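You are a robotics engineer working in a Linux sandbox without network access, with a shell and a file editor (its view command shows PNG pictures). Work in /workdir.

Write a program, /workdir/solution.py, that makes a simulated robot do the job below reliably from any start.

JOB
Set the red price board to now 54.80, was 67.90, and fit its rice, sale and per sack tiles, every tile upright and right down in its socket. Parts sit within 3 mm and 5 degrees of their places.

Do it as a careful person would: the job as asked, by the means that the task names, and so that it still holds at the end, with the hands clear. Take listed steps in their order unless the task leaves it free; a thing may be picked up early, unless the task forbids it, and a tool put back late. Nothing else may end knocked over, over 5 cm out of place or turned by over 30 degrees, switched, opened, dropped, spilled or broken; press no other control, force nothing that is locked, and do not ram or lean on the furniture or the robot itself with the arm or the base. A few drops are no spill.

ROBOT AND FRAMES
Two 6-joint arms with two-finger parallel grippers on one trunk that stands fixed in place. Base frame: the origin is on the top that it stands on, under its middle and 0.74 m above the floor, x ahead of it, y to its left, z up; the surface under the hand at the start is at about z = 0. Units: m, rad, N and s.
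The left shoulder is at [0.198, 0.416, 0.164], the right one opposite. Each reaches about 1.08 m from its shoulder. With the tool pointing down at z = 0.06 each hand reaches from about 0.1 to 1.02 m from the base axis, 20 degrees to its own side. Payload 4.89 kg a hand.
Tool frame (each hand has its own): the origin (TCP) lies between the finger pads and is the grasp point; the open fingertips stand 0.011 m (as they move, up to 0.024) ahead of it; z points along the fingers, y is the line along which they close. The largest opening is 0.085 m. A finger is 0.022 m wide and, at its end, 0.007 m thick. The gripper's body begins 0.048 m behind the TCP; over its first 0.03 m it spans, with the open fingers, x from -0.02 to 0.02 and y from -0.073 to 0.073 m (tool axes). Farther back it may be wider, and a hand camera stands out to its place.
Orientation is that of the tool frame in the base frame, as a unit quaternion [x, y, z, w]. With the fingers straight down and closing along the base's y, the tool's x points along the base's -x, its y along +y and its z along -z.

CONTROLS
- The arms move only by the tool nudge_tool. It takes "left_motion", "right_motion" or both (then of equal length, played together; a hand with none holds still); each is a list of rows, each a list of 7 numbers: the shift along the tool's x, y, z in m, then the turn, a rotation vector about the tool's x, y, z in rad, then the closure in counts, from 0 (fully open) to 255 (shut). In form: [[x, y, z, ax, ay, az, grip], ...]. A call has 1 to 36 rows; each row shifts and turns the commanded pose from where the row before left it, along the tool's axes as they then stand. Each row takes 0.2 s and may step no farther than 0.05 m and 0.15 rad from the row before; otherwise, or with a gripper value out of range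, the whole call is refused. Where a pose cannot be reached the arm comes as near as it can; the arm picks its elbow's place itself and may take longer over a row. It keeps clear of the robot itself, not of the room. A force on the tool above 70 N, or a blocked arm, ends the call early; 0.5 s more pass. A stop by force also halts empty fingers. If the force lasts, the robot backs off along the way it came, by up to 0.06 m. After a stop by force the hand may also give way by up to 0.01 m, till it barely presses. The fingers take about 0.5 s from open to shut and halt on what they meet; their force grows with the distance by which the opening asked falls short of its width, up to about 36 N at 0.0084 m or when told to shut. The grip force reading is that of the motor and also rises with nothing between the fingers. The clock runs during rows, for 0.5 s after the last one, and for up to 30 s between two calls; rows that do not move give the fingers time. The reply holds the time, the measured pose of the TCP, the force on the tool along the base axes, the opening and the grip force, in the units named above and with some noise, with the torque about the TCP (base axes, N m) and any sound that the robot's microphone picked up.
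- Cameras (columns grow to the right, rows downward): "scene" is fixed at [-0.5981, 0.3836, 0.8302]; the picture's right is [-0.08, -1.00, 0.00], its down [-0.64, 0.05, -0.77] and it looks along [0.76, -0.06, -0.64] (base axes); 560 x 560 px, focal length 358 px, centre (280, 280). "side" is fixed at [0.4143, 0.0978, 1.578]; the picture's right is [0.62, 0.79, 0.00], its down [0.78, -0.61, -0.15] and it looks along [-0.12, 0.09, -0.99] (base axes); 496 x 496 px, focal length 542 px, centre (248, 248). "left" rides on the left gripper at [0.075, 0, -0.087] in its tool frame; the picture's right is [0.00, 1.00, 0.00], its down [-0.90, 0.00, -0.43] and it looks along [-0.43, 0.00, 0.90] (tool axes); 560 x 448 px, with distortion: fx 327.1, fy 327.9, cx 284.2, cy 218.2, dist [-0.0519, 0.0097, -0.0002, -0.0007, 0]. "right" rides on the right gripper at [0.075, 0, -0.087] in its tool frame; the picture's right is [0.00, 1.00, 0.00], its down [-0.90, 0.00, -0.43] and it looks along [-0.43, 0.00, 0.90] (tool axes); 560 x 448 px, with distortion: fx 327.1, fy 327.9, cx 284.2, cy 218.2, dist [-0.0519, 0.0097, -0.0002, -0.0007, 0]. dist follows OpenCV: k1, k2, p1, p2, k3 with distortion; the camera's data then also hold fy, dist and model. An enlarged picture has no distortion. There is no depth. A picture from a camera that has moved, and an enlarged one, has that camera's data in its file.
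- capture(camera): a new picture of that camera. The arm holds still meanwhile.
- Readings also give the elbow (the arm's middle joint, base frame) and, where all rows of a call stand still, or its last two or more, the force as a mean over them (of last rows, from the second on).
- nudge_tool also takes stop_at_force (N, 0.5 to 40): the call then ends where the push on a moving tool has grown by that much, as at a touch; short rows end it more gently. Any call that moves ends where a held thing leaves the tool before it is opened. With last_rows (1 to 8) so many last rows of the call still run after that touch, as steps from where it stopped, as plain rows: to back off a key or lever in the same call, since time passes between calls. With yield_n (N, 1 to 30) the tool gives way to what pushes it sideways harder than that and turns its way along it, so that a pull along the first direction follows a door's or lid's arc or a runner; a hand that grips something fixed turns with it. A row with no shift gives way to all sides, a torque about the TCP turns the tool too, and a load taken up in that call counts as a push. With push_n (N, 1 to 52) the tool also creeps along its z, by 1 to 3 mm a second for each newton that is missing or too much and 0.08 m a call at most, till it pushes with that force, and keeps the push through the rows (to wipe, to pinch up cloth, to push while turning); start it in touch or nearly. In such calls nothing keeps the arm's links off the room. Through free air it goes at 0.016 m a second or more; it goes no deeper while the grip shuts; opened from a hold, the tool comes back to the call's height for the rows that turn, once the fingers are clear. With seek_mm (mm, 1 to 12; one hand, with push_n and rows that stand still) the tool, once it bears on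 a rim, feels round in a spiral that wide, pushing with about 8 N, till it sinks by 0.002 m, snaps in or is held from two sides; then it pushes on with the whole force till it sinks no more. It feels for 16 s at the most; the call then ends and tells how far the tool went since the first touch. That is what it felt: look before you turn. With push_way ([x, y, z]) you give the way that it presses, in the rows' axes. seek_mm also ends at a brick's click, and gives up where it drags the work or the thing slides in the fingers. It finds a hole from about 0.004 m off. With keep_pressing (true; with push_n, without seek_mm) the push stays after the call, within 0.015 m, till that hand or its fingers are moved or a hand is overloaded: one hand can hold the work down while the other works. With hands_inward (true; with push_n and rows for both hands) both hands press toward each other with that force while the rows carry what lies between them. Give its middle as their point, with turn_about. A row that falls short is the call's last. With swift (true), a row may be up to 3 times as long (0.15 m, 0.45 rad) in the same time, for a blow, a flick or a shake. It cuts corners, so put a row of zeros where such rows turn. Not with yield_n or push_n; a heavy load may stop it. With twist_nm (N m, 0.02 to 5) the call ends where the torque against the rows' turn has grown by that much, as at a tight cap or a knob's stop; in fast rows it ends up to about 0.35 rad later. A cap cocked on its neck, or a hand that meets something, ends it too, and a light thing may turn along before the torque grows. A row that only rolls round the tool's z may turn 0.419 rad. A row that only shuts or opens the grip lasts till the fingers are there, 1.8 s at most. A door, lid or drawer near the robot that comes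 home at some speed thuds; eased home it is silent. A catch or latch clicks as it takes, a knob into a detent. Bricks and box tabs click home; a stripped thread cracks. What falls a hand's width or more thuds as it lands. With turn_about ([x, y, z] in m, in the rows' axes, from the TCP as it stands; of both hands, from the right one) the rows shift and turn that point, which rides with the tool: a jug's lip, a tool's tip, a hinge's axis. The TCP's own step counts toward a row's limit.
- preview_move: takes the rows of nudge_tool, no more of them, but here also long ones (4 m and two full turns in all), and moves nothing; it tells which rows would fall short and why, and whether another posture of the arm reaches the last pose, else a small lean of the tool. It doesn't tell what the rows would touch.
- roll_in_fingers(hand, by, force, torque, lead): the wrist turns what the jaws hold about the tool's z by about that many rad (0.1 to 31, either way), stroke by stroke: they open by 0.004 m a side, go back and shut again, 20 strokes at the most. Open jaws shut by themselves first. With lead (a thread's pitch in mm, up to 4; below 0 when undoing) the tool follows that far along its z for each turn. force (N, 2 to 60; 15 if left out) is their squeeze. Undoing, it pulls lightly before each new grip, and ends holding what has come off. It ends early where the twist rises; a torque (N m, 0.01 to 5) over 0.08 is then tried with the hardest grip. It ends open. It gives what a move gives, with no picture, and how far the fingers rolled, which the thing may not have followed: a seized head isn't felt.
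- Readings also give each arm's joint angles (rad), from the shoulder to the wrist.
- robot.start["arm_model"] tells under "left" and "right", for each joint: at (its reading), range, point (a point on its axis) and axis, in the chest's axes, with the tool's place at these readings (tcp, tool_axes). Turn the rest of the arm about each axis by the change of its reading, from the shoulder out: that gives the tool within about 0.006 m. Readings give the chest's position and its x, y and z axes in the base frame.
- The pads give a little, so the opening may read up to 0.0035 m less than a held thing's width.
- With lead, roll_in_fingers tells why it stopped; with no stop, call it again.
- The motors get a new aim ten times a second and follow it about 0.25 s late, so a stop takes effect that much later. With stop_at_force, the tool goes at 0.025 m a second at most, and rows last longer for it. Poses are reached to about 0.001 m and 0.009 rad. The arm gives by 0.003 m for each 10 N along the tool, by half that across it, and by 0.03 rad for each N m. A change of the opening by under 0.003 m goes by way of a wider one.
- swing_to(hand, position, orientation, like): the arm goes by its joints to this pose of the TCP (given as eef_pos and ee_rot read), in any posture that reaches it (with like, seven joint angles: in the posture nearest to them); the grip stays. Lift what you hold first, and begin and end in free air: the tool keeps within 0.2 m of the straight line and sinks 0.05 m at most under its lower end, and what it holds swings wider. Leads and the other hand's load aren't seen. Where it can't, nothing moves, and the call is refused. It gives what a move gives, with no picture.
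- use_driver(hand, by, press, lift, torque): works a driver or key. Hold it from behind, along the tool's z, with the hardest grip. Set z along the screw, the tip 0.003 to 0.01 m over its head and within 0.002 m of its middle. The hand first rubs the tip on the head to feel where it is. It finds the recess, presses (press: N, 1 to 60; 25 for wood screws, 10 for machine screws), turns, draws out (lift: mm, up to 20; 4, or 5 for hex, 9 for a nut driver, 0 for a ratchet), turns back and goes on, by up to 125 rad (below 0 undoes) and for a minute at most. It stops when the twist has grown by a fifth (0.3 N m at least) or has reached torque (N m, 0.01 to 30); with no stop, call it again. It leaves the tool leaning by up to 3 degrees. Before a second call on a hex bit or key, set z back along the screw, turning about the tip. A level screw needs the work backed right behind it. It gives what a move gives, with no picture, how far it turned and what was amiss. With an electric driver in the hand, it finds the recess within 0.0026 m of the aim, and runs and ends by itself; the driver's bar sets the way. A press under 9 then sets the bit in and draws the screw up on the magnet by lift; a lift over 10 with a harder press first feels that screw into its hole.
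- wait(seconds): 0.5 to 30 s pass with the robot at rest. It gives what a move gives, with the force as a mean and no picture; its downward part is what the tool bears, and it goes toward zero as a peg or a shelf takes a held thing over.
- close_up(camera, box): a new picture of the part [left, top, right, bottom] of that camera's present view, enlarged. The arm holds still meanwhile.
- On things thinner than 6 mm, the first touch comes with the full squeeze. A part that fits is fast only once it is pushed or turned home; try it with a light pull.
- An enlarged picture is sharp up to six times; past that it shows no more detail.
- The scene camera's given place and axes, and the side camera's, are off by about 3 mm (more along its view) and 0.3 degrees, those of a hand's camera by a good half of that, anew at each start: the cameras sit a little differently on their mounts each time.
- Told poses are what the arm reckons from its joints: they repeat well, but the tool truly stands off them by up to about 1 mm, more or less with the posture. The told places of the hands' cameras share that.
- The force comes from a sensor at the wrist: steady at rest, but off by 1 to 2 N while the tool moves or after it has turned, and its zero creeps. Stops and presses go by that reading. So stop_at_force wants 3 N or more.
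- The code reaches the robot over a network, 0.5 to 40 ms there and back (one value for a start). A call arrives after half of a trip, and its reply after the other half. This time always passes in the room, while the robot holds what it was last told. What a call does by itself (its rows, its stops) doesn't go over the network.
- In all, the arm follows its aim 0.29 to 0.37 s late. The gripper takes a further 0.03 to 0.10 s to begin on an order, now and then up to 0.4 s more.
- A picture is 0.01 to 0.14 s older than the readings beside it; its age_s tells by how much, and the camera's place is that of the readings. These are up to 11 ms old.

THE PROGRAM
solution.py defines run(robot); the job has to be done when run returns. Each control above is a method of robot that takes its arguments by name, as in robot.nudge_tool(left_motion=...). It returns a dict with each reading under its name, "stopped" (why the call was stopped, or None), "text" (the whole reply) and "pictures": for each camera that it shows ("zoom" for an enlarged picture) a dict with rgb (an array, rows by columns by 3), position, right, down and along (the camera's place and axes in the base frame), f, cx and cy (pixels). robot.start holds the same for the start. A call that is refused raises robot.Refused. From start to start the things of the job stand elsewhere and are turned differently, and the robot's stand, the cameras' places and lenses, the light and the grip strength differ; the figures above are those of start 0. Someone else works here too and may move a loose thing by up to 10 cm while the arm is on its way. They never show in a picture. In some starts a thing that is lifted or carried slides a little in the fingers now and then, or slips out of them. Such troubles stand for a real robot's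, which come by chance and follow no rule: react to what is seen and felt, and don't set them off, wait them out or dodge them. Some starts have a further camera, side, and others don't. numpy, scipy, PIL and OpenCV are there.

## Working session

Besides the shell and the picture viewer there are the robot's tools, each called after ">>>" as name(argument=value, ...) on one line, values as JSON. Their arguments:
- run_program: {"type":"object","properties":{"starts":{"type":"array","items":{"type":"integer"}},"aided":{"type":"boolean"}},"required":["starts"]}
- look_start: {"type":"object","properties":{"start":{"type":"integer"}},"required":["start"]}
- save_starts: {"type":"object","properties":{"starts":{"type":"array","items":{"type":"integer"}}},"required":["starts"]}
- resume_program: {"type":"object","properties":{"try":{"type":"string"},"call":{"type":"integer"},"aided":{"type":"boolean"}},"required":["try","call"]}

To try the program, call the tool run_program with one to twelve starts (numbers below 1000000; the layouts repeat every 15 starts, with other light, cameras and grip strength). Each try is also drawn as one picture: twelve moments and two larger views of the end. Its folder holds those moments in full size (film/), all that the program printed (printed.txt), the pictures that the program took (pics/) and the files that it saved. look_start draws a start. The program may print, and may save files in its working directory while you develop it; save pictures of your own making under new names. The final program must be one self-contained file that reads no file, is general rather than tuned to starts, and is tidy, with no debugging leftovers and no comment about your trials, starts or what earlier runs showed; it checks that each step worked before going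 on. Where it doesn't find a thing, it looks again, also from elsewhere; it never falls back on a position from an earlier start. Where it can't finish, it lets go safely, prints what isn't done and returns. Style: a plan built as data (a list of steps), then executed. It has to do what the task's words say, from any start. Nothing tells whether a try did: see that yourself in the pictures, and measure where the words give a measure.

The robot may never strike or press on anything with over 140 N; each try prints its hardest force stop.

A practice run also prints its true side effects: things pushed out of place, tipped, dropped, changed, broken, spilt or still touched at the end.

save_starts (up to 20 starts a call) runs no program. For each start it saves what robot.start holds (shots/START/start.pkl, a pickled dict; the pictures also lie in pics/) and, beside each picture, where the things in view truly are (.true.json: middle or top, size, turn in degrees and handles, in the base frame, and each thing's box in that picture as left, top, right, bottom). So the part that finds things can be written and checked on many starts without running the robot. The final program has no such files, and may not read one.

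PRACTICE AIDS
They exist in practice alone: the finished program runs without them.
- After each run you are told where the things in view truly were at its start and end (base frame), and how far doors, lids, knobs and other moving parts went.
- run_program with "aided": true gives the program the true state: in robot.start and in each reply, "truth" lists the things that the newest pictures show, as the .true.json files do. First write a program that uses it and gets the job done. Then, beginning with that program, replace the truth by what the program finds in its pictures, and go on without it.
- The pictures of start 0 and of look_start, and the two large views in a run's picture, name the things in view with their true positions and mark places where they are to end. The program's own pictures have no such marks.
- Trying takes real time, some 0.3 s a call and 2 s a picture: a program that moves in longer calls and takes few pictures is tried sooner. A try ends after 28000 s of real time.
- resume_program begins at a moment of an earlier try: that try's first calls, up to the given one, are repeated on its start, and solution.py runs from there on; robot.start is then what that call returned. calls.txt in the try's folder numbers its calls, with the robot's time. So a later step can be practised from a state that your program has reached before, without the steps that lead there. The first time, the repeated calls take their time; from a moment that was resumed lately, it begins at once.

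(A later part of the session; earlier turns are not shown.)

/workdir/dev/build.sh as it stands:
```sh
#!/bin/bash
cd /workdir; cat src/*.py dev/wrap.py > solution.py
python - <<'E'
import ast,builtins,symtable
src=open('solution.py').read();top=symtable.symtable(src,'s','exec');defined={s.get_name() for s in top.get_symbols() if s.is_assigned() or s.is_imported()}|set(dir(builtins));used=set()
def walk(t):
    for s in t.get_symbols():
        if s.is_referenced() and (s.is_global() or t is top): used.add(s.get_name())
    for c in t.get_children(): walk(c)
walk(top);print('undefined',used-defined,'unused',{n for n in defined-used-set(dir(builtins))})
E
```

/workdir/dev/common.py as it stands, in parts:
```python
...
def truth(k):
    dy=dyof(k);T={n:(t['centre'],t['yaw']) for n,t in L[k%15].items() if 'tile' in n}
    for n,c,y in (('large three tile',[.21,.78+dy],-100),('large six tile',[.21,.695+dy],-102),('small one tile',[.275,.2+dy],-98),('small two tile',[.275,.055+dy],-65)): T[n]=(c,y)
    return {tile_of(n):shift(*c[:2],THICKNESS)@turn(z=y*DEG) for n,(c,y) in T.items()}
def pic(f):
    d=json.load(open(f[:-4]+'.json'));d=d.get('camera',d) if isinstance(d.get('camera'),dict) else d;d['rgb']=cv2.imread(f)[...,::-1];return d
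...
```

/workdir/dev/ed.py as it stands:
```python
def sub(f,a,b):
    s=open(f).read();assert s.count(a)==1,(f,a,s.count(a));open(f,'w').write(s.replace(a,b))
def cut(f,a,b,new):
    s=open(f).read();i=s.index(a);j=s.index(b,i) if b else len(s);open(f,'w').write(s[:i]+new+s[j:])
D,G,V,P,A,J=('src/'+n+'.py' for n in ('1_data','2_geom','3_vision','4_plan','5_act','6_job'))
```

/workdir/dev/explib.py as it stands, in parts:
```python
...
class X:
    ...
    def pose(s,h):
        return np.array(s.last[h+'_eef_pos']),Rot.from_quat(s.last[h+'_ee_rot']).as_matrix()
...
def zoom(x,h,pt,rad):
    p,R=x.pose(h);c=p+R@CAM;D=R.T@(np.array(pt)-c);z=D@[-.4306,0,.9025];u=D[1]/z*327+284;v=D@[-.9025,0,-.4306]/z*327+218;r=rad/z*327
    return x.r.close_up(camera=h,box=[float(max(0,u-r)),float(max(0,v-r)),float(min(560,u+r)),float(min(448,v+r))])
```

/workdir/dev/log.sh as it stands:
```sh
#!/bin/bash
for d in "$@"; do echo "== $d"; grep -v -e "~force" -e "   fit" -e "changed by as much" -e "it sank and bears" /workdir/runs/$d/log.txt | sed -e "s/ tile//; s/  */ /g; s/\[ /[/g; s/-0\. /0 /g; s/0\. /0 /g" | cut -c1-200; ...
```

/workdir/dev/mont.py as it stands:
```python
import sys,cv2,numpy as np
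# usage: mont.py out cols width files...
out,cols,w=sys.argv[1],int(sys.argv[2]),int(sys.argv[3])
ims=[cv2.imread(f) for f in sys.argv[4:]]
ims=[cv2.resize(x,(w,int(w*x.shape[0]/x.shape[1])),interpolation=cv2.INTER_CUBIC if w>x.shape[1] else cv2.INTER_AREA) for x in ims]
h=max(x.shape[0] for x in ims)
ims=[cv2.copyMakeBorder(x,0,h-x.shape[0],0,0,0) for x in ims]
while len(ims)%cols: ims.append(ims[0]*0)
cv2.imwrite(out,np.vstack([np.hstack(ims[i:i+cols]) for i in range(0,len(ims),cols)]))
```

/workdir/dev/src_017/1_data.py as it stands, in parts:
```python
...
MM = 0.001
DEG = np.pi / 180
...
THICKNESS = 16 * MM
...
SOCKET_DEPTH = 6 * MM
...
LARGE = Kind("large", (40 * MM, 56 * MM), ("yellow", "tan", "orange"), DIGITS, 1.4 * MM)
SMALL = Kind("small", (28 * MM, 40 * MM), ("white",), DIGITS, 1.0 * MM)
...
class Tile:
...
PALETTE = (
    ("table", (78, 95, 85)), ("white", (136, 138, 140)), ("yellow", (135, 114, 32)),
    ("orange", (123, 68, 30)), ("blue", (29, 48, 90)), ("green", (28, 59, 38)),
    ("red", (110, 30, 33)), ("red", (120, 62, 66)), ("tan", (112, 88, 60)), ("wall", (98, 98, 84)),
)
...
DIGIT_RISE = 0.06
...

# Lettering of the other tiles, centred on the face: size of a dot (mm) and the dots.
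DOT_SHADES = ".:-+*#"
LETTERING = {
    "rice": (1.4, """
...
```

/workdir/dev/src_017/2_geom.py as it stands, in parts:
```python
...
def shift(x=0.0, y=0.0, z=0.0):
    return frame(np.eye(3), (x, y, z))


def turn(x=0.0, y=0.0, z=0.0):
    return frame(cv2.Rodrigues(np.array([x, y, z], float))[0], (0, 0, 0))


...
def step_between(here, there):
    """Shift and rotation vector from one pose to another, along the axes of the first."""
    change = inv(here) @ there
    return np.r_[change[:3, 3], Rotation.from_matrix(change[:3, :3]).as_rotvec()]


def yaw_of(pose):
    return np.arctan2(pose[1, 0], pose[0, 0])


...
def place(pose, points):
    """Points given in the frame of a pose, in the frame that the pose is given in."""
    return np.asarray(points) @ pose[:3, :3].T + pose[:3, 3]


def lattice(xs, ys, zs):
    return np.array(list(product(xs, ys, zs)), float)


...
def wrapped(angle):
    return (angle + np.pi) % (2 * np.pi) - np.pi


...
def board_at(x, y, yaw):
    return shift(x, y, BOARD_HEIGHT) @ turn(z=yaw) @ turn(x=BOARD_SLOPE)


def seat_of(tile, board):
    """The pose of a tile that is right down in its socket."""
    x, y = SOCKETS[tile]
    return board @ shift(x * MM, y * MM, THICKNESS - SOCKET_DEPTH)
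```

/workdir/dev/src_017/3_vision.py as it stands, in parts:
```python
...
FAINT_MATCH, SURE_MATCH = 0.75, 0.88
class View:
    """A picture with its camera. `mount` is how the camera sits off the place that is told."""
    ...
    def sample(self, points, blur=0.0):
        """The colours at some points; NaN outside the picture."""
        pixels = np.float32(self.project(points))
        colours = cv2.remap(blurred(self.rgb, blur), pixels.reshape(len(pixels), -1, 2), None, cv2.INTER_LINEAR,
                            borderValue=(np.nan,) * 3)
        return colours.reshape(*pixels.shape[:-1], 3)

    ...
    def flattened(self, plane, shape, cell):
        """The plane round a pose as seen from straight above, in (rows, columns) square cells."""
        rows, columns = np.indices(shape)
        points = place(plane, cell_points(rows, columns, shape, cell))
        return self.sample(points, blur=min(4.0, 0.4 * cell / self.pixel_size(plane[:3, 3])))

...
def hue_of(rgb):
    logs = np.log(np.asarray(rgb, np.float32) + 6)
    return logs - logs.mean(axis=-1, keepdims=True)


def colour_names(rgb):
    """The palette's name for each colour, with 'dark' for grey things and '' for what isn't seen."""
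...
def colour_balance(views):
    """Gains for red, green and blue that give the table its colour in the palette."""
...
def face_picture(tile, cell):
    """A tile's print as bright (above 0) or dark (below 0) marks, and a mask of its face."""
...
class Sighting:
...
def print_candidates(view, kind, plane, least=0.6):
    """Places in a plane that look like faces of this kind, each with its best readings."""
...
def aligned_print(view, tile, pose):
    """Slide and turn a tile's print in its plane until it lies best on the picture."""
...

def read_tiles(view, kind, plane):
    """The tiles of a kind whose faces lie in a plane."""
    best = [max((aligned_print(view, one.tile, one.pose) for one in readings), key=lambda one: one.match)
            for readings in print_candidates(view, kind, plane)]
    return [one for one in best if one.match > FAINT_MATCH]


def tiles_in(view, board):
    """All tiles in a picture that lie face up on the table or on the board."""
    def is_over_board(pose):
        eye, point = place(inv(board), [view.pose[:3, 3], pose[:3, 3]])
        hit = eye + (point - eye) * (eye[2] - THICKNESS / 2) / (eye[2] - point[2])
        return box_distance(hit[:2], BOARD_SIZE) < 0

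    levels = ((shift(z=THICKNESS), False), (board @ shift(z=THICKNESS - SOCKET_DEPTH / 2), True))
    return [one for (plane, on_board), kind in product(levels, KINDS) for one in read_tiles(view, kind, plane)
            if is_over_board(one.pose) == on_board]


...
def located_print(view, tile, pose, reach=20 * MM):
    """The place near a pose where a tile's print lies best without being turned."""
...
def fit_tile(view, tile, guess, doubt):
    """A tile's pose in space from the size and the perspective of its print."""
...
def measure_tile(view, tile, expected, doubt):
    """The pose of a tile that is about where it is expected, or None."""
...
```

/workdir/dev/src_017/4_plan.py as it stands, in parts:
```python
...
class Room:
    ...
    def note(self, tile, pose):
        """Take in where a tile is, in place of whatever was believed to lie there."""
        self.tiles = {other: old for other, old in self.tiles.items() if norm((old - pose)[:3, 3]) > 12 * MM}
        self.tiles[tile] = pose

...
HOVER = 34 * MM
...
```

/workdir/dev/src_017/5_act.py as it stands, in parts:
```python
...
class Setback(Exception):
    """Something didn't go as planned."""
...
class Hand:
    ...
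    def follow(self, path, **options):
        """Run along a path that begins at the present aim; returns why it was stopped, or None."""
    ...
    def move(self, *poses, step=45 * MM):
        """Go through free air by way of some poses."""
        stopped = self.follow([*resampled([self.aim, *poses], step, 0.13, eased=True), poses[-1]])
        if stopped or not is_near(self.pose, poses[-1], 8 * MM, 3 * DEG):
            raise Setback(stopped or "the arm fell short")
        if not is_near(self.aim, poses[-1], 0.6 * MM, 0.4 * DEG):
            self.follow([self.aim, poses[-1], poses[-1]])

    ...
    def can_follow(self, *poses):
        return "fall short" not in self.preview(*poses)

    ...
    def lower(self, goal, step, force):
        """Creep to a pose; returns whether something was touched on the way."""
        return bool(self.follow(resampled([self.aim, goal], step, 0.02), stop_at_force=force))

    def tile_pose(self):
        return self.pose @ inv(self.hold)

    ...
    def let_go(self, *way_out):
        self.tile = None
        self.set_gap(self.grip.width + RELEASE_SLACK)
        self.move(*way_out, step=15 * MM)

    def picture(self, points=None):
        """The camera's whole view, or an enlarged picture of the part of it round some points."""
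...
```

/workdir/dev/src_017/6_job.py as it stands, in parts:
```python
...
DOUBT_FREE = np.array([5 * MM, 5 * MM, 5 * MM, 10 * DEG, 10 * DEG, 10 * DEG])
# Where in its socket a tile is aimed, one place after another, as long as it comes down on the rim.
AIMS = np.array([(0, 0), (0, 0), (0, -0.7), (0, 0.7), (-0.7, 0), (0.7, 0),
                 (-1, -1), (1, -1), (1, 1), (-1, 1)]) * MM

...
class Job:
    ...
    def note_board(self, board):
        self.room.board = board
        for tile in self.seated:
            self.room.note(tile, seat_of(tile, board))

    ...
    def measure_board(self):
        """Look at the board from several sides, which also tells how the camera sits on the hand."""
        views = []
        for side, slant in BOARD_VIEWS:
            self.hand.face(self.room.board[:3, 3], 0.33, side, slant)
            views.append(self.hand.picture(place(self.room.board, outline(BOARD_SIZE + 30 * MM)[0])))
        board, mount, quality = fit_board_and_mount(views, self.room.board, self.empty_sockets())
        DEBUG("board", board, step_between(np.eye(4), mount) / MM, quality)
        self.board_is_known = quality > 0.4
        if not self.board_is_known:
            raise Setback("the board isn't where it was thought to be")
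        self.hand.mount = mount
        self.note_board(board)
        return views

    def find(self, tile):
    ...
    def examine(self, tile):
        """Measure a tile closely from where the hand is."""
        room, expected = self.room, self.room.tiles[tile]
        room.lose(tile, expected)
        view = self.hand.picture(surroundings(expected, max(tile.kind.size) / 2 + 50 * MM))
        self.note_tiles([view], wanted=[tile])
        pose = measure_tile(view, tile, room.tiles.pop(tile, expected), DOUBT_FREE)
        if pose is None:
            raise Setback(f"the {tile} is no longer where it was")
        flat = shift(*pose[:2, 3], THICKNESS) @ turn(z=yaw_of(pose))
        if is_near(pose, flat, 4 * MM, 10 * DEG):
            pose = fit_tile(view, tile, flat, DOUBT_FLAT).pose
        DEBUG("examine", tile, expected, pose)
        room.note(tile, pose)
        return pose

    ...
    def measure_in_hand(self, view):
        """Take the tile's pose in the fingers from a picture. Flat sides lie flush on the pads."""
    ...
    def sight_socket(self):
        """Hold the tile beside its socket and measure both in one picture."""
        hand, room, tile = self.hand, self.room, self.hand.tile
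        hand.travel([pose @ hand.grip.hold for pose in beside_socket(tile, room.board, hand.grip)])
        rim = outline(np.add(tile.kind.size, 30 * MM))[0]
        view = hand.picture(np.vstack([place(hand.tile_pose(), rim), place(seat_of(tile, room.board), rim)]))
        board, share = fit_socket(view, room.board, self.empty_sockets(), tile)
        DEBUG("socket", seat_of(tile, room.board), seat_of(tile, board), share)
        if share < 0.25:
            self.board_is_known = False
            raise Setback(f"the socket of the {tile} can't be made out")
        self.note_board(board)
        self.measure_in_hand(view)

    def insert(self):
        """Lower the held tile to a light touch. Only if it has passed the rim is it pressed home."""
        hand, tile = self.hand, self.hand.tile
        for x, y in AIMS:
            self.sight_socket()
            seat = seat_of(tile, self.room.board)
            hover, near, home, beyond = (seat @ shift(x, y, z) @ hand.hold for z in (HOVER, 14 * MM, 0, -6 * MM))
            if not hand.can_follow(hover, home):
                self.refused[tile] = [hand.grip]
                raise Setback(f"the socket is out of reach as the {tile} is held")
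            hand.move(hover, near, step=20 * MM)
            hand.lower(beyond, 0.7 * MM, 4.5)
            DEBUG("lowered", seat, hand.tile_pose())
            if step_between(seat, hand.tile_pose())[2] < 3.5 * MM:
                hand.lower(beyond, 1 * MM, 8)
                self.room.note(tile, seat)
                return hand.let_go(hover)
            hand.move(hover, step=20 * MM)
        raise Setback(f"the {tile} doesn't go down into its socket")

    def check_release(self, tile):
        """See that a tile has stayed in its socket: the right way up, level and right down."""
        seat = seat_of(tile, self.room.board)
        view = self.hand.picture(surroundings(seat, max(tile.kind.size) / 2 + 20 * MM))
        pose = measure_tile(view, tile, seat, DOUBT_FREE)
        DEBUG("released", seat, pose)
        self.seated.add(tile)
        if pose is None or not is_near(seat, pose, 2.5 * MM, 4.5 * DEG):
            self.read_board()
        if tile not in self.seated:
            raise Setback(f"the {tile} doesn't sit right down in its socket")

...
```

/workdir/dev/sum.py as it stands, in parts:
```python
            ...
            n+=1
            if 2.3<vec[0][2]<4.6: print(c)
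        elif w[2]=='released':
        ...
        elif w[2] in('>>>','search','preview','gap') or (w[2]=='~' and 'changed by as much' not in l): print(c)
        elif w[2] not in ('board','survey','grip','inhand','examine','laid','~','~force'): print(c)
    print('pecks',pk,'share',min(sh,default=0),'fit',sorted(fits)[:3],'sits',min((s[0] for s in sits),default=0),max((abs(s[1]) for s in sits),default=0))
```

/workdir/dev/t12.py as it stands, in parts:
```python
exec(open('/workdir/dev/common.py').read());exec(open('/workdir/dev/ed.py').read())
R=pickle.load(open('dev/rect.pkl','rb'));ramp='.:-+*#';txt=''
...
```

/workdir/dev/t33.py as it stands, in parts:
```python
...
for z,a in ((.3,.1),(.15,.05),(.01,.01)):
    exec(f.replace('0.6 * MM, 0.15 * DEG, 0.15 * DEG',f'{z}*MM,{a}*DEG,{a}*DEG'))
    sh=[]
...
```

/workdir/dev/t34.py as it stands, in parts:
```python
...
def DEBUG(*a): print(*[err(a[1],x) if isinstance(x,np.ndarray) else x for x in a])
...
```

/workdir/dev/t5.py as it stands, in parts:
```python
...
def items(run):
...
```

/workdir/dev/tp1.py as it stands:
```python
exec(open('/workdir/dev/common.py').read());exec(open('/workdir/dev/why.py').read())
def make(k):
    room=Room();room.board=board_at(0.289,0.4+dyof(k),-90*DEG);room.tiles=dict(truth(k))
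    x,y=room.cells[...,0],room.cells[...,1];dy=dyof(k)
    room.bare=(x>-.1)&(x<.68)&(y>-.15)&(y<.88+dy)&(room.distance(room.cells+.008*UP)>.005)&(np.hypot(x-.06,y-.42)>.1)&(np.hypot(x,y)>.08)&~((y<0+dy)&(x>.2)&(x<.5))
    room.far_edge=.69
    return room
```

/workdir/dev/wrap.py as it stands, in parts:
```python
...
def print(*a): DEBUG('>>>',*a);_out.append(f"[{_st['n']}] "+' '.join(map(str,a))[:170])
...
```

View /workdir/view/a.png

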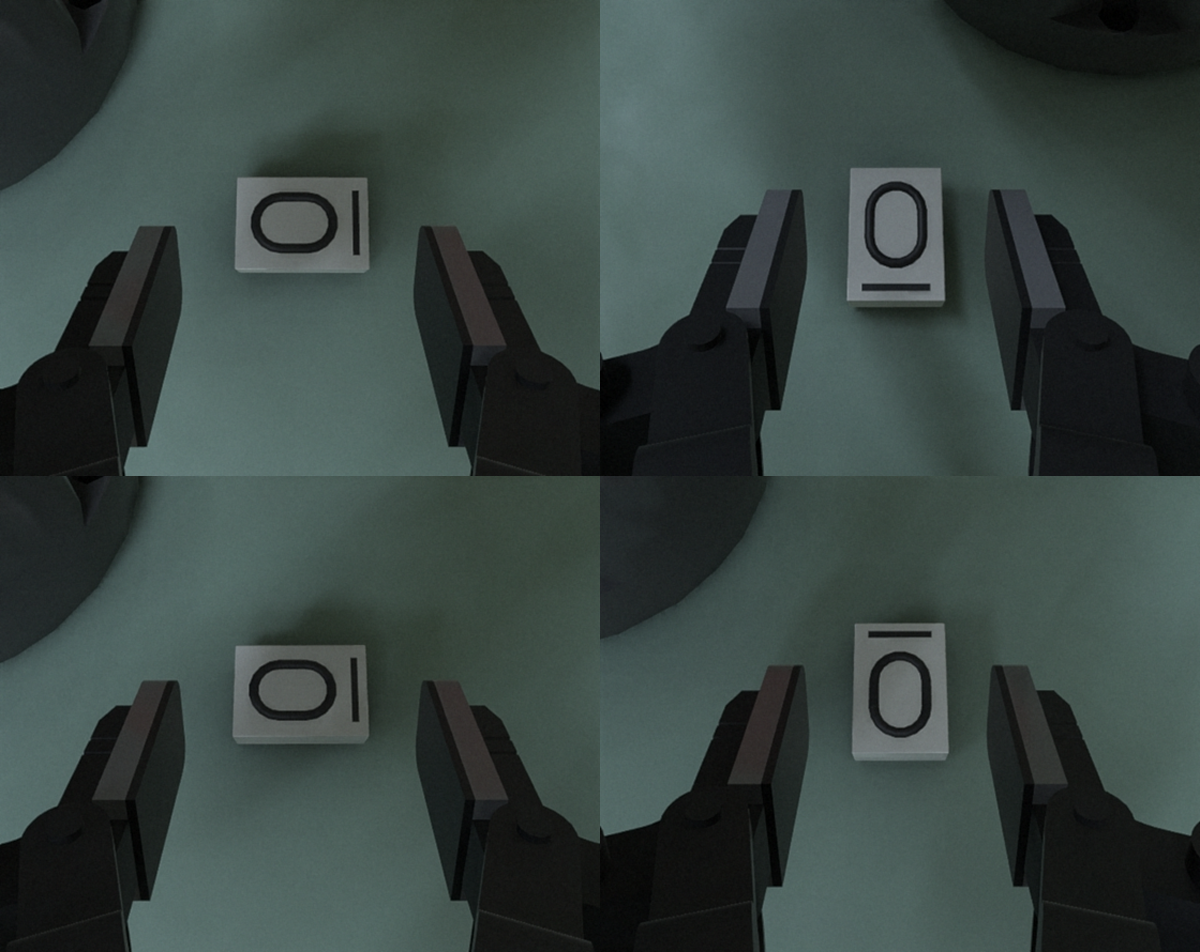

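```bash
cd /workdir && cat > dev/t35.py <<'E'
__name__='x';exec(open('/workdir/dev/t5.py').read())
# colours of tile faces in examine pictures, by run
import collections
for d in sorted(glob.glob('runs/015*')+glob.glob('runs/017*')):
    res=collections.defaultdict(list)
    try:
      for w,tile,v,p,f in items(d[5:]):
        if w!='examine': continue
        p=measure_tile(v,tile,p,DOUBT_FREE)
        if p is None: continue
        ink,face=face_picture(tile,MM);rgb=v.flattened(p,ink.shape,MM);m=ndimage.binary_erosion((abs(ink)<.02)&(face>.98),iterations=1)
        res[tile.kind.name].append((np.isin(colour_names(rgb)[m],tile.kind.colours).mean(),np.median(rgb[m],axis=0),collections.Counter(colour_names(rgb)[m].tolist()).most_common(1)[0][0]))
    except Exception as e: print(e)
    print(d[5:],[(k,round(float(min(x[0] for x in r)),2)) for k,r in res.items()],[(x[1].round().astype(int).tolist(),x[2]) for x in sorted(res['small'],key=lambda x:x[0])[:2]])
print(hue_of([c for _,c in PALETTE]))
E
python dev/t35.py
```

```text
015_start124 [('large', 1.0), ('small', 1.0), ('long', 1.0), ('round', 1.0), ('blue', 1.0)] [([178, 182, 177], 'white'), ([167, 172, 167], 'white')]
015_start126 [('large', 1.0), ('small', 1.0), ('long', 1.0), ('round', 1.0), ('blue', 1.0)] [([146, 151, 148], 'white'), ([154, 159, 154], 'white')]
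015_start127 [('large', 1.0), ('small', 0.92), ('long', 1.0), ('round', 1.0), ('blue', 1.0)] [([128, 132, 128], 'white'), ([147, 152, 148], 'white')]
015_start128 [('large', 1.0), ('small', 1.0), ('long', 1.0), ('round', 1.0), ('blue', 1.0)] [([159, 164, 156], 'white'), ([163, 170, 166], 'white')]
017_start120 [('large', 1.0), ('small', 0.85), ('long', 1.0), ('round', 1.0), ('blue', 1.0)] [([124, 127, 120], 'white'), ([153, 157, 153], 'white')]
017_start121 [('large', 1.0), ('small', 0.63), ('long', 1.0), ('round', 1.0), ('blue', 1.0)] [([128, 131, 123], 'white'), ([132, 136, 129], 'white')]
017_start122 [('large', 1.0), ('small', 0.72), ('long', 1.0), ('round', 1.0), ('blue', 1.0)] [([117, 121, 113], 'white'), ([138, 143, 138], 'white')]
017_start123 [('large', 1.0), ('small', 0.56), ('long', 1.0), ('round', 1.0), ('blue', 1.0)] [([121, 125, 116], 'white'), ([150, 155, 150], 'white')]
017_start125 [('large', 1.0), ('small', 0.7), ('long', 1.0), ('round', 1.0), ('blue', 1.0)] [([129, 133, 125], 'white'), ([142, 147, 141], 'white')]
017_start129 [('large', 1.0), ('small', 0.24), ('long', 1.0), ('round', 0.96), ('blue', 1.0)] [([110, 112, 102], 'wall'), ([115, 117, 108], 'wall')]
[[-0.09  0.1  -0.01]
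 [-0.01  0.    0.01]
 [ 0.49  0.33 -0.82]
 [ 0.61  0.05 -0.67]
 [-0.48 -0.05  0.53]
 [-0.3   0.35 -0.04]
 [ 0.75 -0.42 -0.34]
 [ 0.39 -0.22 -0.17]
 [ 0.27  0.04 -0.31]
 [ 0.05  0.05 -0.1 ]]
```

```bash
cd /workdir && cat > dev/t36.py <<'E'
__name__='x';exec(open('/workdir/dev/t5.py').read())
import collections
res=collections.defaultdict(list);wr=collections.defaultdict(list)
for d in sorted(glob.glob('runs/015*')+glob.glob('runs/017*')):
    for w,tile,v,p,f in items(d[5:]):
        a=fit_tile(v,tile,located_print(v,tile,p).pose,DOUBT_FREE)
        res[w,tile.kind.name].append(round(a.match,3))
        if w=='examine' and a.match>.93 and tile.mark in '0869':
            for m,h in {'0':[('0',180),('8',0)],'8':[('8',180),('0',0),('3',0),('6',0)],'6':[('9',180),('5',0),('8',0)],'9':[('6',180),('8',0)]}[tile.mark]:
                t=Tile(tile.kind,m);b=fit_tile(v,t,located_print(v,t,a.pose@turn(z=h*DEG)).pose,DOUBT_FREE)
                wr[str(tile),m,h].append(round(b.match,3))
for k,r in res.items(): print(k,len(r),sorted(r)[:5])
for k,r in wr.items(): print(k,len(r),max(r))
E
python dev/t36.py
```

```text
('examine', 'large') 48 [0.996, 0.997, 0.997, 0.997, 0.997]
('inhand', 'large') 45 [0.989, 0.992, 0.994, 0.995, 0.995]
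('released', 'large') 40 [0.997, 0.998, 0.998, 0.998, 0.998]
('examine', 'small') 63 [0.891, 0.993, 0.993, 0.994, 0.994]
('inhand', 'small') 110 [0.977, 0.98, 0.98, 0.98, 0.981]
('released', 'small') 40 [0.996, 0.996, 0.996, 0.996, 0.997]
('examine', 'long') 11 [0.942, 0.947, 0.949, 0.959, 0.959]
('inhand', 'long') 12 [0.969, 0.97, 0.97, 0.971, 0.973]
('released', 'long') 10 [0.959, 0.96, 0.961, 0.969, 0.97]
('examine', 'round') 11 [0.989, 0.99, 0.99, 0.99, 0.99]
('inhand', 'round') 10 [0.987, 0.988, 0.989, 0.989, 0.989]
('released', 'round') 10 [0.988, 0.988, 0.989, 0.989, 0.989]
('examine', 'blue') 12 [0.988, 0.989, 0.991, 0.991, 0.992]
('inhand', 'blue') 10 [0.97, 0.987, 0.988, 0.99, 0.99]
('released', 'blue') 10 [0.988, 0.989, 0.989, 0.99, 0.991]
("large '8' tile", '8', 180) 13 0.809
("large '8' tile", '0', 0) 13 0.725
("large '8' tile", '3', 0) 13 0.847
("large '8' tile", '6', 0) 13 0.812
("large '0' tile", '0', 180) 10 0.978
("large '0' tile", '8', 0) 10 0.729
("small '6' tile", '9', 180) 12 0.976
("small '6' tile", '5', 0) 12 0.842
("small '6' tile", '8', 0) 12 0.79
("small '9' tile", '6', 180) 15 0.982
("small '9' tile", '8', 0) 15 0.636
("small '0' tile", '0', 180) 18 0.975
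("small '0' tile", '8', 0) 18 0.725
```

```bash
cd /workdir && python - <<'E'
exec(open('dev/ed.py').read())
sub(D,'''    ("table", (78, 95, 85)), ("white", (136, 138, 140)), ("yellow", (135, 114, 32)),
    ("orange", (123, 68, 30)), ("blue", (29, 48, 90)), ("green", (28, 59, 38)),
''','''    ("table", (78, 95, 85)), ("white", (136, 138, 140)), ("white", (113, 115, 105)),
    ("yellow", (135, 114, 32)), ("orange", (123, 68, 30)), ("blue", (29, 48, 90)), ("green", (28, 59, 38)),
''')
sub(D,'''}

# Lettering of the other tiles''','''}
HALF_TURNED = {"0": "0", "6": "9", "9": "6"}

# Lettering of the other tiles''')
sub(V,'''def read_tiles(view, kind, plane):''','''def underline_depth(view, sighting):
    """How much darker the line under a digit is than the face above and below it."""
    points = lattice(np.linspace(-0.28, 0.28, 9), (-0.33, -0.405, -0.465), (0,)) * (*sighting.tile.kind.size, 0)
    grey = np.nan_to_num(view.sample(place(sighting.pose, points))[:, 1])
    above, line, below = np.median(grey.reshape(-1, 3), axis=0)
    return min(above, below) - line


def right_way_round(view, sighting):
    """A 0, a 6 and a 9 also read as digits upside down, so the line under them decides."""
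    kind, mark = sighting.tile.kind, sighting.tile.mark
    if mark not in HALF_TURNED:
        return sighting
    turned = sighting.pose @ shift(y=2 * DIGIT_RISE * kind.size[1]) @ turn(z=np.pi)
    rival = Sighting(Tile(kind, HALF_TURNED[mark]), turned, sighting.match)
    return max(sighting, rival, key=lambda one: underline_depth(view, one))


def read_tiles(view, kind, plane):''')
E
cat > dev/t37.py <<'E'
__name__='x';exec(open('/workdir/dev/t5.py').read())
import collections
res=collections.defaultdict(list)
def both(v,a):
    k=a.tile.kind;return underline_depth(v,a),underline_depth(v,Sighting(a.tile,a.pose@shift(y=2*DIGIT_RISE*k.size[1])@turn(z=np.pi),0))
for d in sorted(glob.glob('runs/013*')+glob.glob('runs/015*')+glob.glob('runs/017*')):
    k=int(d.split('start')[1]);T=truth(k)
    fs0=sorted(glob.glob(f'{d}/pics/*left.png'))[1:6];g=colour_balance([View(pic(f),I,one) for f in fs0])
    for f in fs0+sorted(glob.glob(f'{d}/pics/*zoom.png'))[:3]:
        v=View(pic(f),I,g)
        for kind in (LARGE,SMALL):
            for a in read_tiles(v,kind,shift(z=THICKNESS)):
                if a.tile.mark in '069':
                    near=[t for t,p in T.items() if norm((p-a.pose)[:3,3])<.012 and t.kind==kind]
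                    if not near: continue
                    ok=near[0]==a.tile and abs(wrapped(yaw_of(T[a.tile])-yaw_of(a.pose)))<.3
                    b=both(v,a)
                    if not ok: print('misread',f,near[0],a.tile,a.match,b)
                    else: res['far',kind.name].append(b)
    if '013' in d: continue
    for w,tile,v,p,f in items(d[5:]):
        if tile.mark in '069':
            a=fit_tile(v,tile,located_print(v,tile,p).pose,DOUBT_FREE);res[w,tile.kind.name].append(both(v,a))
for k,r in res.items():
    r=np.array(r);print(k,len(r),r[np.argsort(r[:,0]-r[:,1])[:4]].round().tolist(),np.median(r,axis=0))
E
time python dev/t37.py
```

```text
misread runs/013_start112/pics/027_zoom.png small '6' tile small '9' tile 0.811750115387033 (np.float32(21.141663), np.float32(101.09941))
misread runs/015_start127/pics/020_left.png small '6' tile small '9' tile 0.8151704593071762 (np.float32(0.9101715), np.float32(57.221355))
misread runs/017_start120/pics/031_zoom.png small '0' tile small '0' tile 0.9224534199467753 (np.float32(-0.8703537), np.float32(107.80019))
misread runs/017_start129/pics/006_left.png large '0' tile large '0' tile 0.8659735469962536 (np.float32(-9.818565), np.float32(56.57724))
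('far', 'large') 37 [[48.0, -9.0], [73.0, 15.0], [66.0, 7.0], [73.0, 13.0]] [80.69  8.45]
('far', 'small') 64 [[47.0, -6.0], [57.0, -4.0], [63.0, -3.0], [78.0, 11.0]] [85.97 -0.2 ]
('examine', 'large') 10 [[89.0, 8.0], [111.0, 21.0], [103.0, 13.0], [99.0, 9.0]] [106.89   8.59]
('inhand', 'large') 10 [[31.0, -1.0], [31.0, -1.0], [34.0, 1.0], [34.0, -2.0]] [82.42 -0.65]
('released', 'large') 10 [[68.0, 4.0], [70.0, 6.0], [69.0, 5.0], [73.0, 6.0]] [74.27  1.03]
('examine', 'small') 46 [[2.0, 105.0], [85.0, 7.0], [89.0, 5.0], [117.0, 27.0]] [117.61 -11.21]
('inhand', 'small') 84 [[90.0, 58.0], [73.0, 39.0], [35.0, -2.0], [36.0, -1.0]] [76.68  1.09]
('released', 'small') 30 [[74.0, 5.0], [84.0, 4.0], [89.0, 1.0], [92.0, -0.0]] [102.52   0.57]
real	0m48.989s
user	1m9.059s
sys	0m1.023s
```

```bash
cd /workdir && python - <<'E'
exec(open('dev/ed.py').read())
cut(V,'def underline_depth(','def tiles_in(','''def turned_round(kind, pose):
    """A tile's pose after half a turn about the middle of its digit."""
    return pose @ shift(y=2 * DIGIT_RISE * kind.size[1]) @ turn(z=np.pi)


def is_upside_down(view, tile, pose):
    """A 0, a 6 and a 9 also read as digits when turned round, so the line under them decides."""
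    def line_depth(face):
        points = lattice(np.linspace(-0.28, 0.28, 9), (-0.33, -0.405, -0.465), (0,)) * (*tile.kind.size, 0)
        grey = np.nan_to_num(view.sample(place(face, points))[:, 1])
        above, line, below = np.median(grey.reshape(-1, 3), axis=0)
        return min(above, below) - line

    return tile.mark in HALF_TURNED and line_depth(turned_round(tile.kind, pose)) > line_depth(pose)


def read_tiles(view, kind, plane):
    """The tiles of a kind whose faces lie in a plane."""
    for readings in print_candidates(view, kind, plane):
        best = max((aligned_print(view, one.tile, one.pose) for one in readings), key=lambda one: one.match)
        if is_upside_down(view, best.tile, best.pose):
            best = aligned_print(view, Tile(kind, HALF_TURNED[best.tile.mark]), turned_round(kind, best.pose))
        if best.match > FAINT_MATCH:
            yield best


''')
sub(V,'0.6 * MM, 0.15 * DEG, 0.15 * DEG','0.25 * MM, 0.1 * DEG, 0.1 * DEG')
sub(J,'''        if pose is None:
            raise Setback(f"the {tile} is no longer where it was")''','''        if pose is None or is_upside_down(view, tile, pose):
            raise Setback(f"the {tile} is no longer where it was")''')
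sub(A,'''    def tile_pose(self):''','''    def press(self, way):
        """Push gently along a direction, giving way sideways, until the hand sinks no more."""
        for _ in range(4):
            before = self.pose
            self.follow([self.aim] * 11, push_n=7, push_way=(way @ self.aim[:3, :3]).tolist(), yield_n=1.5)
            if (self.pose - before)[:3, 3] @ way < 0.7 * MM:
                return

    def tile_pose(self):''')
sub(J,'''AIMS = np.array([(0, 0), (0, 0), (0, -0.7), (0, 0.7), (-0.7, 0), (0.7, 0),
                 (-1, -1), (1, -1), (1, 1), (-1, 1)]) * MM''','''AIMS = np.array([(0, 0), (0, 0), (0, 1.2), (-1.2, 0), (1.2, 0), (0, -1.2)]) * MM''')
sub(J,'''        """Hold the tile beside its socket and measure both in one picture."""''','''        """Hold the tile beside its socket and measure both in one picture; returns the tile's seat."""''')
sub(J,'''        self.note_board(board)
        self.measure_in_hand(view)
''','''        self.note_board(board_at(*board[:2, 3], yaw_of(board)))
        self.measure_in_hand(view)
        return seat_of(tile, board)
''')
cut(J,'    def insert(self):','    def check_release','''    def insert(self):
        """Lower the held tile to a light touch and press it in; the socket's bevel guides it."""
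        hand, tile = self.hand, self.hand.tile
        for x, y in AIMS:
            seat = self.sight_socket()
            hover, near, home, beyond = (seat @ shift(x, y, z) @ hand.hold for z in (HOVER, 14 * MM, 0, -6 * MM))
            if not hand.can_follow(hover, home):
                self.refused[tile] = [hand.grip]
                raise Setback(f"the socket is out of reach as the {tile} is held")
            hand.move(hover, near, step=20 * MM)
            hand.lower(beyond, 0.7 * MM, 4.5)
            DEBUG("touched", seat, hand.tile_pose())
            if step_between(seat, hand.tile_pose())[2] < SOCKET_DEPTH + 3 * MM:
                hand.press(-seat[:3, 2])
            DEBUG("lowered", seat, hand.tile_pose())
            if step_between(seat, hand.tile_pose())[2] < SOCKET_DEPTH / 2:
                self.room.note(tile, seat)
                return hand.let_go(hover)
            hand.move(hover, step=20 * MM)
        raise Setback(f"the {tile} doesn't go down into its socket")

''')
s=open('dev/sum.py').read().replace("'laid','~'","'laid','touched','~'").replace("2.3<vec[0][2]<4.6","2<vec[0][2]");open('dev/sum.py','w').write(s)
E
dev/build.sh; cat dev/slips.py; python dev/slips.py 2>&1 | tail -20
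```

```text
undefined set() unused {'_tb'}
exec(open('/workdir/dev/common.py').read())
for d in sorted(glob.glob('runs/01[2-9]*/calls.pkl')+glob.glob('runs/0[2-9]*/calls.pkl')):
    c=pickle.load(open(d,'rb'));last=None
    for i,(n,k,r) in enumerate(c):
        if n=='nudge_tool' and 'left_motion' in k and len(k['left_motion'])==3 and r['left_gripper_force']>10: g=r
        if 'left the tool' in str(r.get('stopped')):
            print(d[5:-10],i+1,r['stopped'][11:18],'of',len(k['left_motion']),'grip at',g['left_eef_pos'],'from',last['left_eef_pos'],'to',r['left_eef_pos'],'dt',round(r['time']-g['time'],1),[l for l in r['text'].split('\n') if 'sound' in l or 'thud' in l])
        if 'left_eef_pos' in r: last=r
012_start8 236 row 8 ( of 27 grip at [0.3889, 0.8172, 0.0309] from [0.3912, 0.8284, 0.095] to [0.4553, 0.6893, 0.1048] dt 4.4 []
015_start126 301 row 11  of 17 grip at [0.1105, 0.1778, 0.0318] from [0.134, 0.1787, 0.0899] to [0.1782, 0.2269, 0.0893] dt 5.0 []
015_start127 75 row 9 ( of 16 grip at [0.2174, 0.7069, 0.0329] from [0.2192, 0.7188, 0.0977] to [0.3121, 0.6085, 0.149] dt 4.5 []
017_start121 460 row 10  of 12 grip at [0.5265, 0.7339, 0.0332] from [0.5237, 0.7395, 0.0993] to [0.4505, 0.5221, 0.1407] dt 4.7 []
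017_start123 57 row 8 ( of 10 grip at [0.3514, 0.7293, 0.033] from [0.3628, 0.7257, 0.0974] to [0.3687, 0.594, 0.159] dt 4.3 []
017_start123 257 row 8 ( of 17 grip at [0.4603, 0.276, 0.0332] from [0.4627, 0.2986, 0.0907] to [0.3896, 0.3392, 0.1577] dt 4.4 []
```

>>> run_program(starts=[136,137])

```text
start 136: the program ran to its end; ended at 684 s after 393 calls; force stops 0; side effects: none; picture: runs/020_start136/film.png
truly, at the start (base frame, m): large five tile middle [0.425, 0.63, 0.009], turned -64.0 degrees; large four tile middle [0.33, 0.632, 0.009], turned -62.0 degrees; large eight tile middle [0.229, 0.6, 0.009], turned 141.0 degrees; large zero tile middle [0.311, 0.795, 0.009], turned 177.0 degrees; small six tile middle [0.232, 0.144, 0.009], turned -81.0 degrees; small seven tile middle [0.14, 0.295, 0.009], turned -50.0 degrees; small nine tile middle [0.1, 0.145, 0.009], turned -145.0 degrees; small zero tile middle [0.049, 0.239, 0.009], turned 143.0 degrees; rice name tile middle [0.525, 0.732, 0.008], turned -70.0 degrees; per sack tile middle [0.354, 0.152, 0.008], turned -44.0 degrees; round sale tile middle [0.434, 0.178, 0.008], turned -180.0 degrees; long tongue middle [0.37, -0.045, 0.006], turned -90.0 degrees; small two tile middle [0.275, 0.055, 0.009], turned -65.0 degrees; short tongue middle [0.365, -0.13, 0.006], turned -90.0 degrees; large three tile middle [0.21, 0.78, 0.009], turned -100.0 degrees; small one tile middle [0.275, 0.2, 0.009], turned -98.0 degrees
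truly, at the end (base frame, m): large five tile middle [0.289, 0.47, 0.061], turned -90.0 degrees; large four tile middle [0.289, 0.414, 0.061], turned -90.0 degrees; large eight tile middle [0.289, 0.348, 0.061], turned -90.0 degrees; large zero tile middle [0.289, 0.292, 0.061], turned -90.0 degrees; small six tile middle [0.221, 0.476, 0.036], turned -90.0 degrees; small seven tile middle [0.128, 0.363, 0.009], turned -43.0 degrees; small nine tile middle [0.221, 0.378, 0.036], turned -90.0 degrees; small zero tile middle [0.221, 0.334, 0.036], turned -89.0 degrees; rice name tile middle [0.358, 0.455, 0.085], turned -90.0 degrees; per sack tile middle [0.221, 0.289, 0.035], turned -90.0 degrees; round sale tile middle [0.358, 0.305, 0.085], turned -90.0 degrees; large three tile middle [0.21, 0.78, 0.009], turned -100.0 degrees; large six tile middle [0.21, 0.695, 0.009], turned -102.0 degrees
 small '7' tile
[142] Trying to fit the small '7' tile: there is no way to grip the small '7' tile
[148] Trying to fit the small '7' tile: there is no way to grip the small '7' tile
[154] Trying to fit the small '7' tile: there is no way to grip the small '7' tile
[160] Trying to fit the small '7' tile: there is no way to grip the small '7' tile
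[166] Trying to fit the small '7' tile: there is no way to grip the small '7' tile
[172] Trying to fit the small '7' tile: there is no way to grip the small '7' tile
[178] Trying to fit the small '7' tile: there is no way to grip the small '7' tile
[305] Trying to see that the board reads right: not in place: small '7' tile
[337] Trying to fit the small '7' tile: there is no way to grip the small '7' tile
[343] Trying to fit the small '7' tile: there is no way to grip the small '7' tile
[349] Trying to fit the small '7' tile: there is no way to grip the small '7' tile
[355] Trying to fit the small '7' tile: there is no way to grip the small '7' tile
[361] Trying to fit the small '7' tile: there is no way to grip the small '7' tile
[367] Trying to fit the small '7' tile: there is no way to grip the small '7' tile
[373] Trying to fit the small '7' tile: there is no way to grip the small '7' tile
[379] Trying to fit the small '7' tile: there is no way to grip the small '7' tile
[391] Trying to see that the board reads right: not in place: small '7' tile
[393] Not done: fit the small '7' tile
[393] Not done: see that the board reads right

start 137: the program ran to its end; ended at 447 s after 268 calls; force stops 0; side effects: none; picture: runs/020_start137/film.png
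truly, at the start (base frame, m): large five tile middle [0.313, 0.8, 0.009], turned -72.0 degrees; large four tile middle [0.3, 0.701, 0.009], turned -124.0 degrees; large eight tile middle [0.122, 0.687, 0.009], turned 6.0 degrees; large zero tile middle [0.328, 0.91, 0.009], turned 71.0 degrees; small six tile middle [0.262, 0.209, 0.009], turned -85.0 degrees; small seven tile middle [0.104, 0.264, 0.009], turned 161.0 degrees; small nine tile middle [0.202, 0.193, 0.009], turned -109.0 degrees; small zero tile middle [0.159, 0.311, 0.009], turned -17.0 degrees; rice name tile middle [0.443, 0.762, 0.008], turned 139.0 degrees; per sack tile middle [0.335, 0.248, 0.008], turned 131.0 degrees; round sale tile middle [0.434, 0.299, 0.008], turned -156.0 degrees; long tongue middle [0.37, 0.055, 0.006], turned -90.0 degrees; short tongue middle [0.365, -0.03, 0.006], turned -90.0 degrees; clamp knob middle [0.22, 0.01, 0.014], turned -90.0 degrees; small two tile middle [0.275, 0.155, 0.009], turned -65.0 degrees; large three tile middle [0.21, 0.88, 0.009], turned -100.0 degrees
truly, at the end (base frame, m): large five tile middle [0.289, 0.57, 0.061], turned -90.0 degrees; large four tile middle [0.289, 0.514, 0.061], turned -90.0 degrees; large eight tile middle [0.289, 0.448, 0.061], turned -90.0 degrees; large zero tile middle [0.288, 0.392, 0.061], turned -90.0 degrees; small six tile middle [0.221, 0.576, 0.036], turned -90.0 degrees; small seven tile middle [0.221, 0.532, 0.036], turned -90.0 degrees; small nine tile middle [0.221, 0.478, 0.036], turned -90.0 degrees; small zero tile middle [0.221, 0.434, 0.036], turned -90.0 degrees; rice name tile middle [0.358, 0.555, 0.085], turned -90.0 degrees; per sack tile middle [0.221, 0.389, 0.035], turned -90.0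 degrees; round sale tile middle [0.358, 0.405, 0.085], turned -90.0 degrees; large six tile middle [0.21, 0.795, 0.009], turned -102.0 degrees; large three tile middle [0.21, 0.88, 0.009], turned -100.0 degrees; price board middle [0.292, 0.5, 0.047], turned -90.0 degrees
[268] The board reads now 54.80, was 67.90, and all its tiles are in.
```

```bash
cd /workdir && python dev/sum.py 020 | grep -v "no way to grip" | uniq | cut -c1-150 | head -40; dev/log.sh 020_start136 | awk -F'[[ ]' '($2>=118 && $2<=143)'; grep -hE "touched|lowered" runs/020_start137/log.txt | sed 's/  */ /g' | cut -c1-100 | head -24; cat dev/tp6.py; ls runs/020_start136/pics | sed -n 38,48p
```

```text
== 020_start136
[137 229s] gap -12.40
[139 233s] >>> Trying to fit the small '7': the fingers didn't close on the small '7'
[142 236s] search small '7' @[128.5 362.5 16. ]/-43/0
[145 245s] search small '7' None
[148 248s] search small '7' @[128.8 361.8 16. ]/-43/0
[151 256s] search small '7' None
[154 260s] search small '7' @[128.4 361.9 16. ]/-43/0
[157 268s] search small '7' None
[160 272s] search small '7' @[128.3 362. 16. ]/-43/0
[163 280s] search small '7' None
[166 284s] search small '7' @[128.5 361.7 16. ]/-43/0
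[169 292s] search small '7' None
[172 296s] search small '7' @[128.6 361.7 16. ]/-43/0
[175 304s] search small '7' None
[178 308s] search small '7' @[128.5 361.7 16. ]/-43/0
[305 526s] >>> Trying to see that the board reads right: not in place: small '7'
[340 582s] search small '7' None
[343 586s] search small '7' @[128.5 361.2 16. ]/-42/0
[346 594s] search small '7' None
[349 597s] search small '7' @[128.6 361.4 16. ]/-43/0
[352 605s] search small '7' None
[355 609s] search small '7' @[128.4 360.8 16. ]/-42/0
[358 617s] search small '7' None
[361 621s] search small '7' @[128.7 361. 16. ]/-43/0
[364 629s] search small '7' None
[367 633s] search small '7' @[128.5 361. 16. ]/-43/0
[370 641s] search small '7' None
[373 645s] search small '7' @[128.6 361.3 16. ]/-43/0
[376 653s] search small '7' None
[379 657s] search small '7' @[128.5 360.9 16. ]/-43/0
[391 677s] >>> Trying to see that the board reads right: not in place: small '7'
[393 684s] >>> Not done: fit the small '7'
[393 684s] >>> Not done: see that the board reads right
pecks [1, 1, 1, 1, 1, 1, 1, 1, 1, 1] share 0.68 fit [0.97, 0.98, 0.98] sits 3 0.4
== 020_start137
[66 104s] released @[286. 515.1 67.4]/-90/20 [ 0.1 0.2 0.3 -1.5 4. -0.6]
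[268 447s] >>> The board reads now 54.80, was 67.90, and all itss are in.
pecks [1, 1, 1, 1, 1, 1, 1, 1, 1, 1, 1] share 0.76 fit [0.96, 0.97, 0.97] sits 4 0.4
[121 203s] socket @[218.4 474.4 42.8]/-90/20 [-0.2 1.5 -0.3 0 0 -0.1] 0.97
[121 203s] inhand small '6' @[265.8 475.1 96.8]/-90/20 [1.4 -0.8 0 -0.5 0 -0.6]
[124 209s] touched @[219.9 474.6 43. ]/-90/20 [0.2 0.1 4.3 0.3 0.1 0.1]
[126 215s] lowered @[219.9 474.6 43. ]/-90/20 [-0.3 0.1 -0.3 0 0 0 ]
[130 220s] released @[219.9 474.6 42.8]/-90/20 [-0.4 -0.5 -0.4 -1.3 -0.1 -0.2]
[130 220s] grip small '7' G(180,40,5) True
[133 223s] examine small '7' @[140.7 293.8 16. ]/-51/0 [0.1 -0.4 0 0 0 0.1]
[137 229s] gap -12.40
[139 233s] >>> Trying to fit the small '7': the fingers didn't close on the small '7' tile
[142 236s] search small '7' @[128.5 362.5 16. ]/-43/0
[142 236s] >>> Trying to fit the small '7': there is no way to grip the small '7' tile
[43 68s] touched @[286.3 571. 67.3]/-91/20 [ 0.2 0.3 0.9 0.1 -0.2 -0.2]
[44 71s] lowered @[286.3 571. 67.3]/-91/20 [ 0.1 0.3 0.5 -0.1 -0.7 -0.2]
[62 97s] touched @[286. 515.1 67.4]/-90/20 [-0. 0.3 1.5 -0.3 0.1 -0.1]
[63 100s] lowered @[286. 515.1 67.4]/-90/20 [-0.1 0.6 1.4 -0.4 0.2 -0.1]
[80 127s] touched @[286.6 449. 67.2]/-91/20 [-0.1 -0.6 1.4 -0.2 0. -0. ]
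[81 129s] lowered @[286.6 449. 67.2]/-91/20 [-0.1 -0.6 0.9 -0.9 0. -0. ]
[100 163s] touched @[286.4 392.9 67.7]/-90/20 [ 0.2 -0.4 1.1 -0.3 0.1 -0. ]
[101 165s] lowered @[286.4 392.9 67.7]/-90/20 [ 0.1 -0.2 0.7 -0.8 -0. -0.1]
[119 193s] touched @[219.2 576.7 43.3]/-91/20 [ 0.1 -0.1 0.3 0. -0.1 0. ]
[120 196s] lowered @[219.2 576.7 43.3]/-91/20 [ 0.2 0. 0. -0.8 -0. -0. ]
[138 226s] touched @[219.1 532.8 42.7]/-90/20 [ 0.3 0.2 1.3 0. 0. -0.1]
[139 228s] lowered @[219.1 532.8 42.7]/-90/20 [ 0.1 0.1 1.1 0.2 0.1 -0. ]
[157 255s] touched @[219.1 478.6 42.8]/-91/20 [0.4 0.4 4.7 0. 0.3 0. ]
[159 260s] lowered @[219.1 478.6 42.8]/-91/20 [-0.2 -0.1 0.2 -0.3 0.1 0.1]
[191 314s] touched @[219.1 434.5 42.3]/-90/20 [ 0.1 -0.4 5.9 -0.1 0.3 0.2]
[193 320s] lowered @[219.1 434.5 42.3]/-90/20 [-0.2 0. 0.9 -0.2 0.1 0. ]
[211 350s] touched @[354.9 556. 92.6]/-90/20 [-0.6 0.8 -0.4 -0.3 0.4 -0.1]
[212 353s] lowered @[354.9 556. 92.6]/-90/20 [-0.6 0.6 -0.5 0. 0.4 0. ]
[230 382s] touched @[354.5 405.9 92.4]/-91/20 [ 0.1 0.2 0.5 -0.1 0.2 -0.2]
[231 384s] lowered @[354.5 405.9 92.4]/-91/20 [ 0.3 0.1 0.2 0. 0.3 -0.2]
[249 419s] touched @[219.1 389.4 42.5]/-90/20 [ 0.1 0.4 0.7 -0. -0.2 -0.2]
[250 421s] lowered @[219.1 389.4 42.5]/-90/20 [ 0. 0.4 0.6 -0. -0.2 -0.2]
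exec(open('/workdir/dev/tp1.py').read())
rng=np.random.default_rng(int(sys.argv[1]));fails=[];N=0;t0=time.time()
while N<int(sys.argv[2]):
    k=rng.integers(15);room=make(k);order=list(SOCKETS);i=rng.integers(11);t=order[i]
    for o in order[:i]: room.tiles[o]=seat_of(o,room.board)
    p=room.tiles.pop(t);a=rng.uniform(0,6.28);d=rng.uniform(.03,.1);p=shift(d*np.cos(a),d*np.sin(a))@p@turn(z=rng.uniform(-.5,.5))
    pts=place(p,outline(t.kind.size,t.kind.is_round)[0])-.008*UP
    if room.distance(pts).min()<.008 or np.hypot(pts[:,0]-.06,pts[:,1]-.42).min()<.085 or np.hypot(pts[:,0],pts[:,1]).min()<.06 or pts[:,0].min()<-.09: continue
    room.tiles[t]=p;N+=1
    job=Job.__new__(Job);job.room=room;job.failed_grips=[];job.refused={o:[] for o in SOCKETS}
    try: job.choose_grip(t,p)
    except Setback: fails.append((k,i,p));print(k,t,p[:2,3].round(3).tolist(),round(yaw_of(p)/DEG),'r',round(np.hypot(p[0,3]-.06,p[1,3]-.42),3),'clear',round(room.distance(pts).min()*1e3),len(usable(room,p,carrying_grips(t.kind))),flush=True)
print(len(fails),'of',N,time.time()-t0);pickle.dump(fails,open(f'dev/fails{sys.argv[1]}.pkl','wb'))
084_zoom.png
088_zoom.json
088_zoom.png
098_zoom.json
098_zoom.png
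109_zoom.json
109_zoom.png
114_zoom.json
114_zoom.png
125_zoom.json
125_zoom.png
```

```bash
cd /workdir && ls runs/020_start136/pics/*left.png | sed -n 6,10p; python dev/mont.py view/a.png 2 700 $(ls runs/020_start136/pics/*left.png | sed -n '7p;9p'); cat dev/tp1.py | head -30; cat dev/why.py
```

```text
runs/020_start136/pics/020_left.png
runs/020_start136/pics/170_left.png
runs/020_start136/pics/174_left.png
runs/020_start136/pics/177_left.png
runs/020_start136/pics/181_left.png
exec(open('/workdir/dev/common.py').read());exec(open('/workdir/dev/why.py').read())
def make(k):
    room=Room();room.board=board_at(0.289,0.4+dyof(k),-90*DEG);room.tiles=dict(truth(k))
    x,y=room.cells[...,0],room.cells[...,1];dy=dyof(k)
    room.bare=(x>-.1)&(x<.68)&(y>-.15)&(y<.88+dy)&(room.distance(room.cells+.008*UP)>.005)&(np.hypot(x-.06,y-.42)>.1)&(np.hypot(x,y)>.08)&~((y<0+dy)&(x>.2)&(x<.5))
    room.far_edge=.69
    return room
names=sum([[n]*c for n,c in (('w1',6),('w2',5),('w3',4),('gb',4),('kn',5),('f1',4),('f2',4),('box',1),('cam',1),('fo',12))],[])
def why(pose,gap,lim=.04):
    a=Postures(pose[None],np.array([gap]));q=a.angles[0];h=-q[0];side=np.array([np.sin(h),-np.cos(h),0]);elbow=a.balls[0,-12]
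    caps=dict(zip('r0 r1 r2 r3 r4 r5 foot base mf mb mast right'.split(),FIXTURES));caps.update(sh=(SHOULDER+.134*side,SHOULDER+.138*side,.068),up=(SHOULDER+.138*side,elbow+.138*side,.056),el=(elbow+.027*side,elbow+.157*side,.065))
    o=[]
    for n,(b,e,r) in caps.items():
        d=segment_distance(a.balls[0],b,e)-r-a.radii
        if n in('sh','up','el'): d=d[:-12]
        if d.min()<lim:o.append(f'{n}-{names[d.argmin()]}:{d.min()*1e3:.0f}')
    o+=[f'q{i+1}={q[i]:.2f}' for i in range(6) if not JOINTS_LOW[i]<q[i]<JOINTS_HIGH[i]]
    return ','.join(o) or ('ok' if a.spare[0]>0 else 'off'),q.round(2)
def desc(g):
    R=g.hold[:3,:3];return round(np.degrees(np.arctan2(R[0,1],-R[1,1]))%360),round(np.degrees(np.arctan2(R[2,0],-R[2,2])))
```

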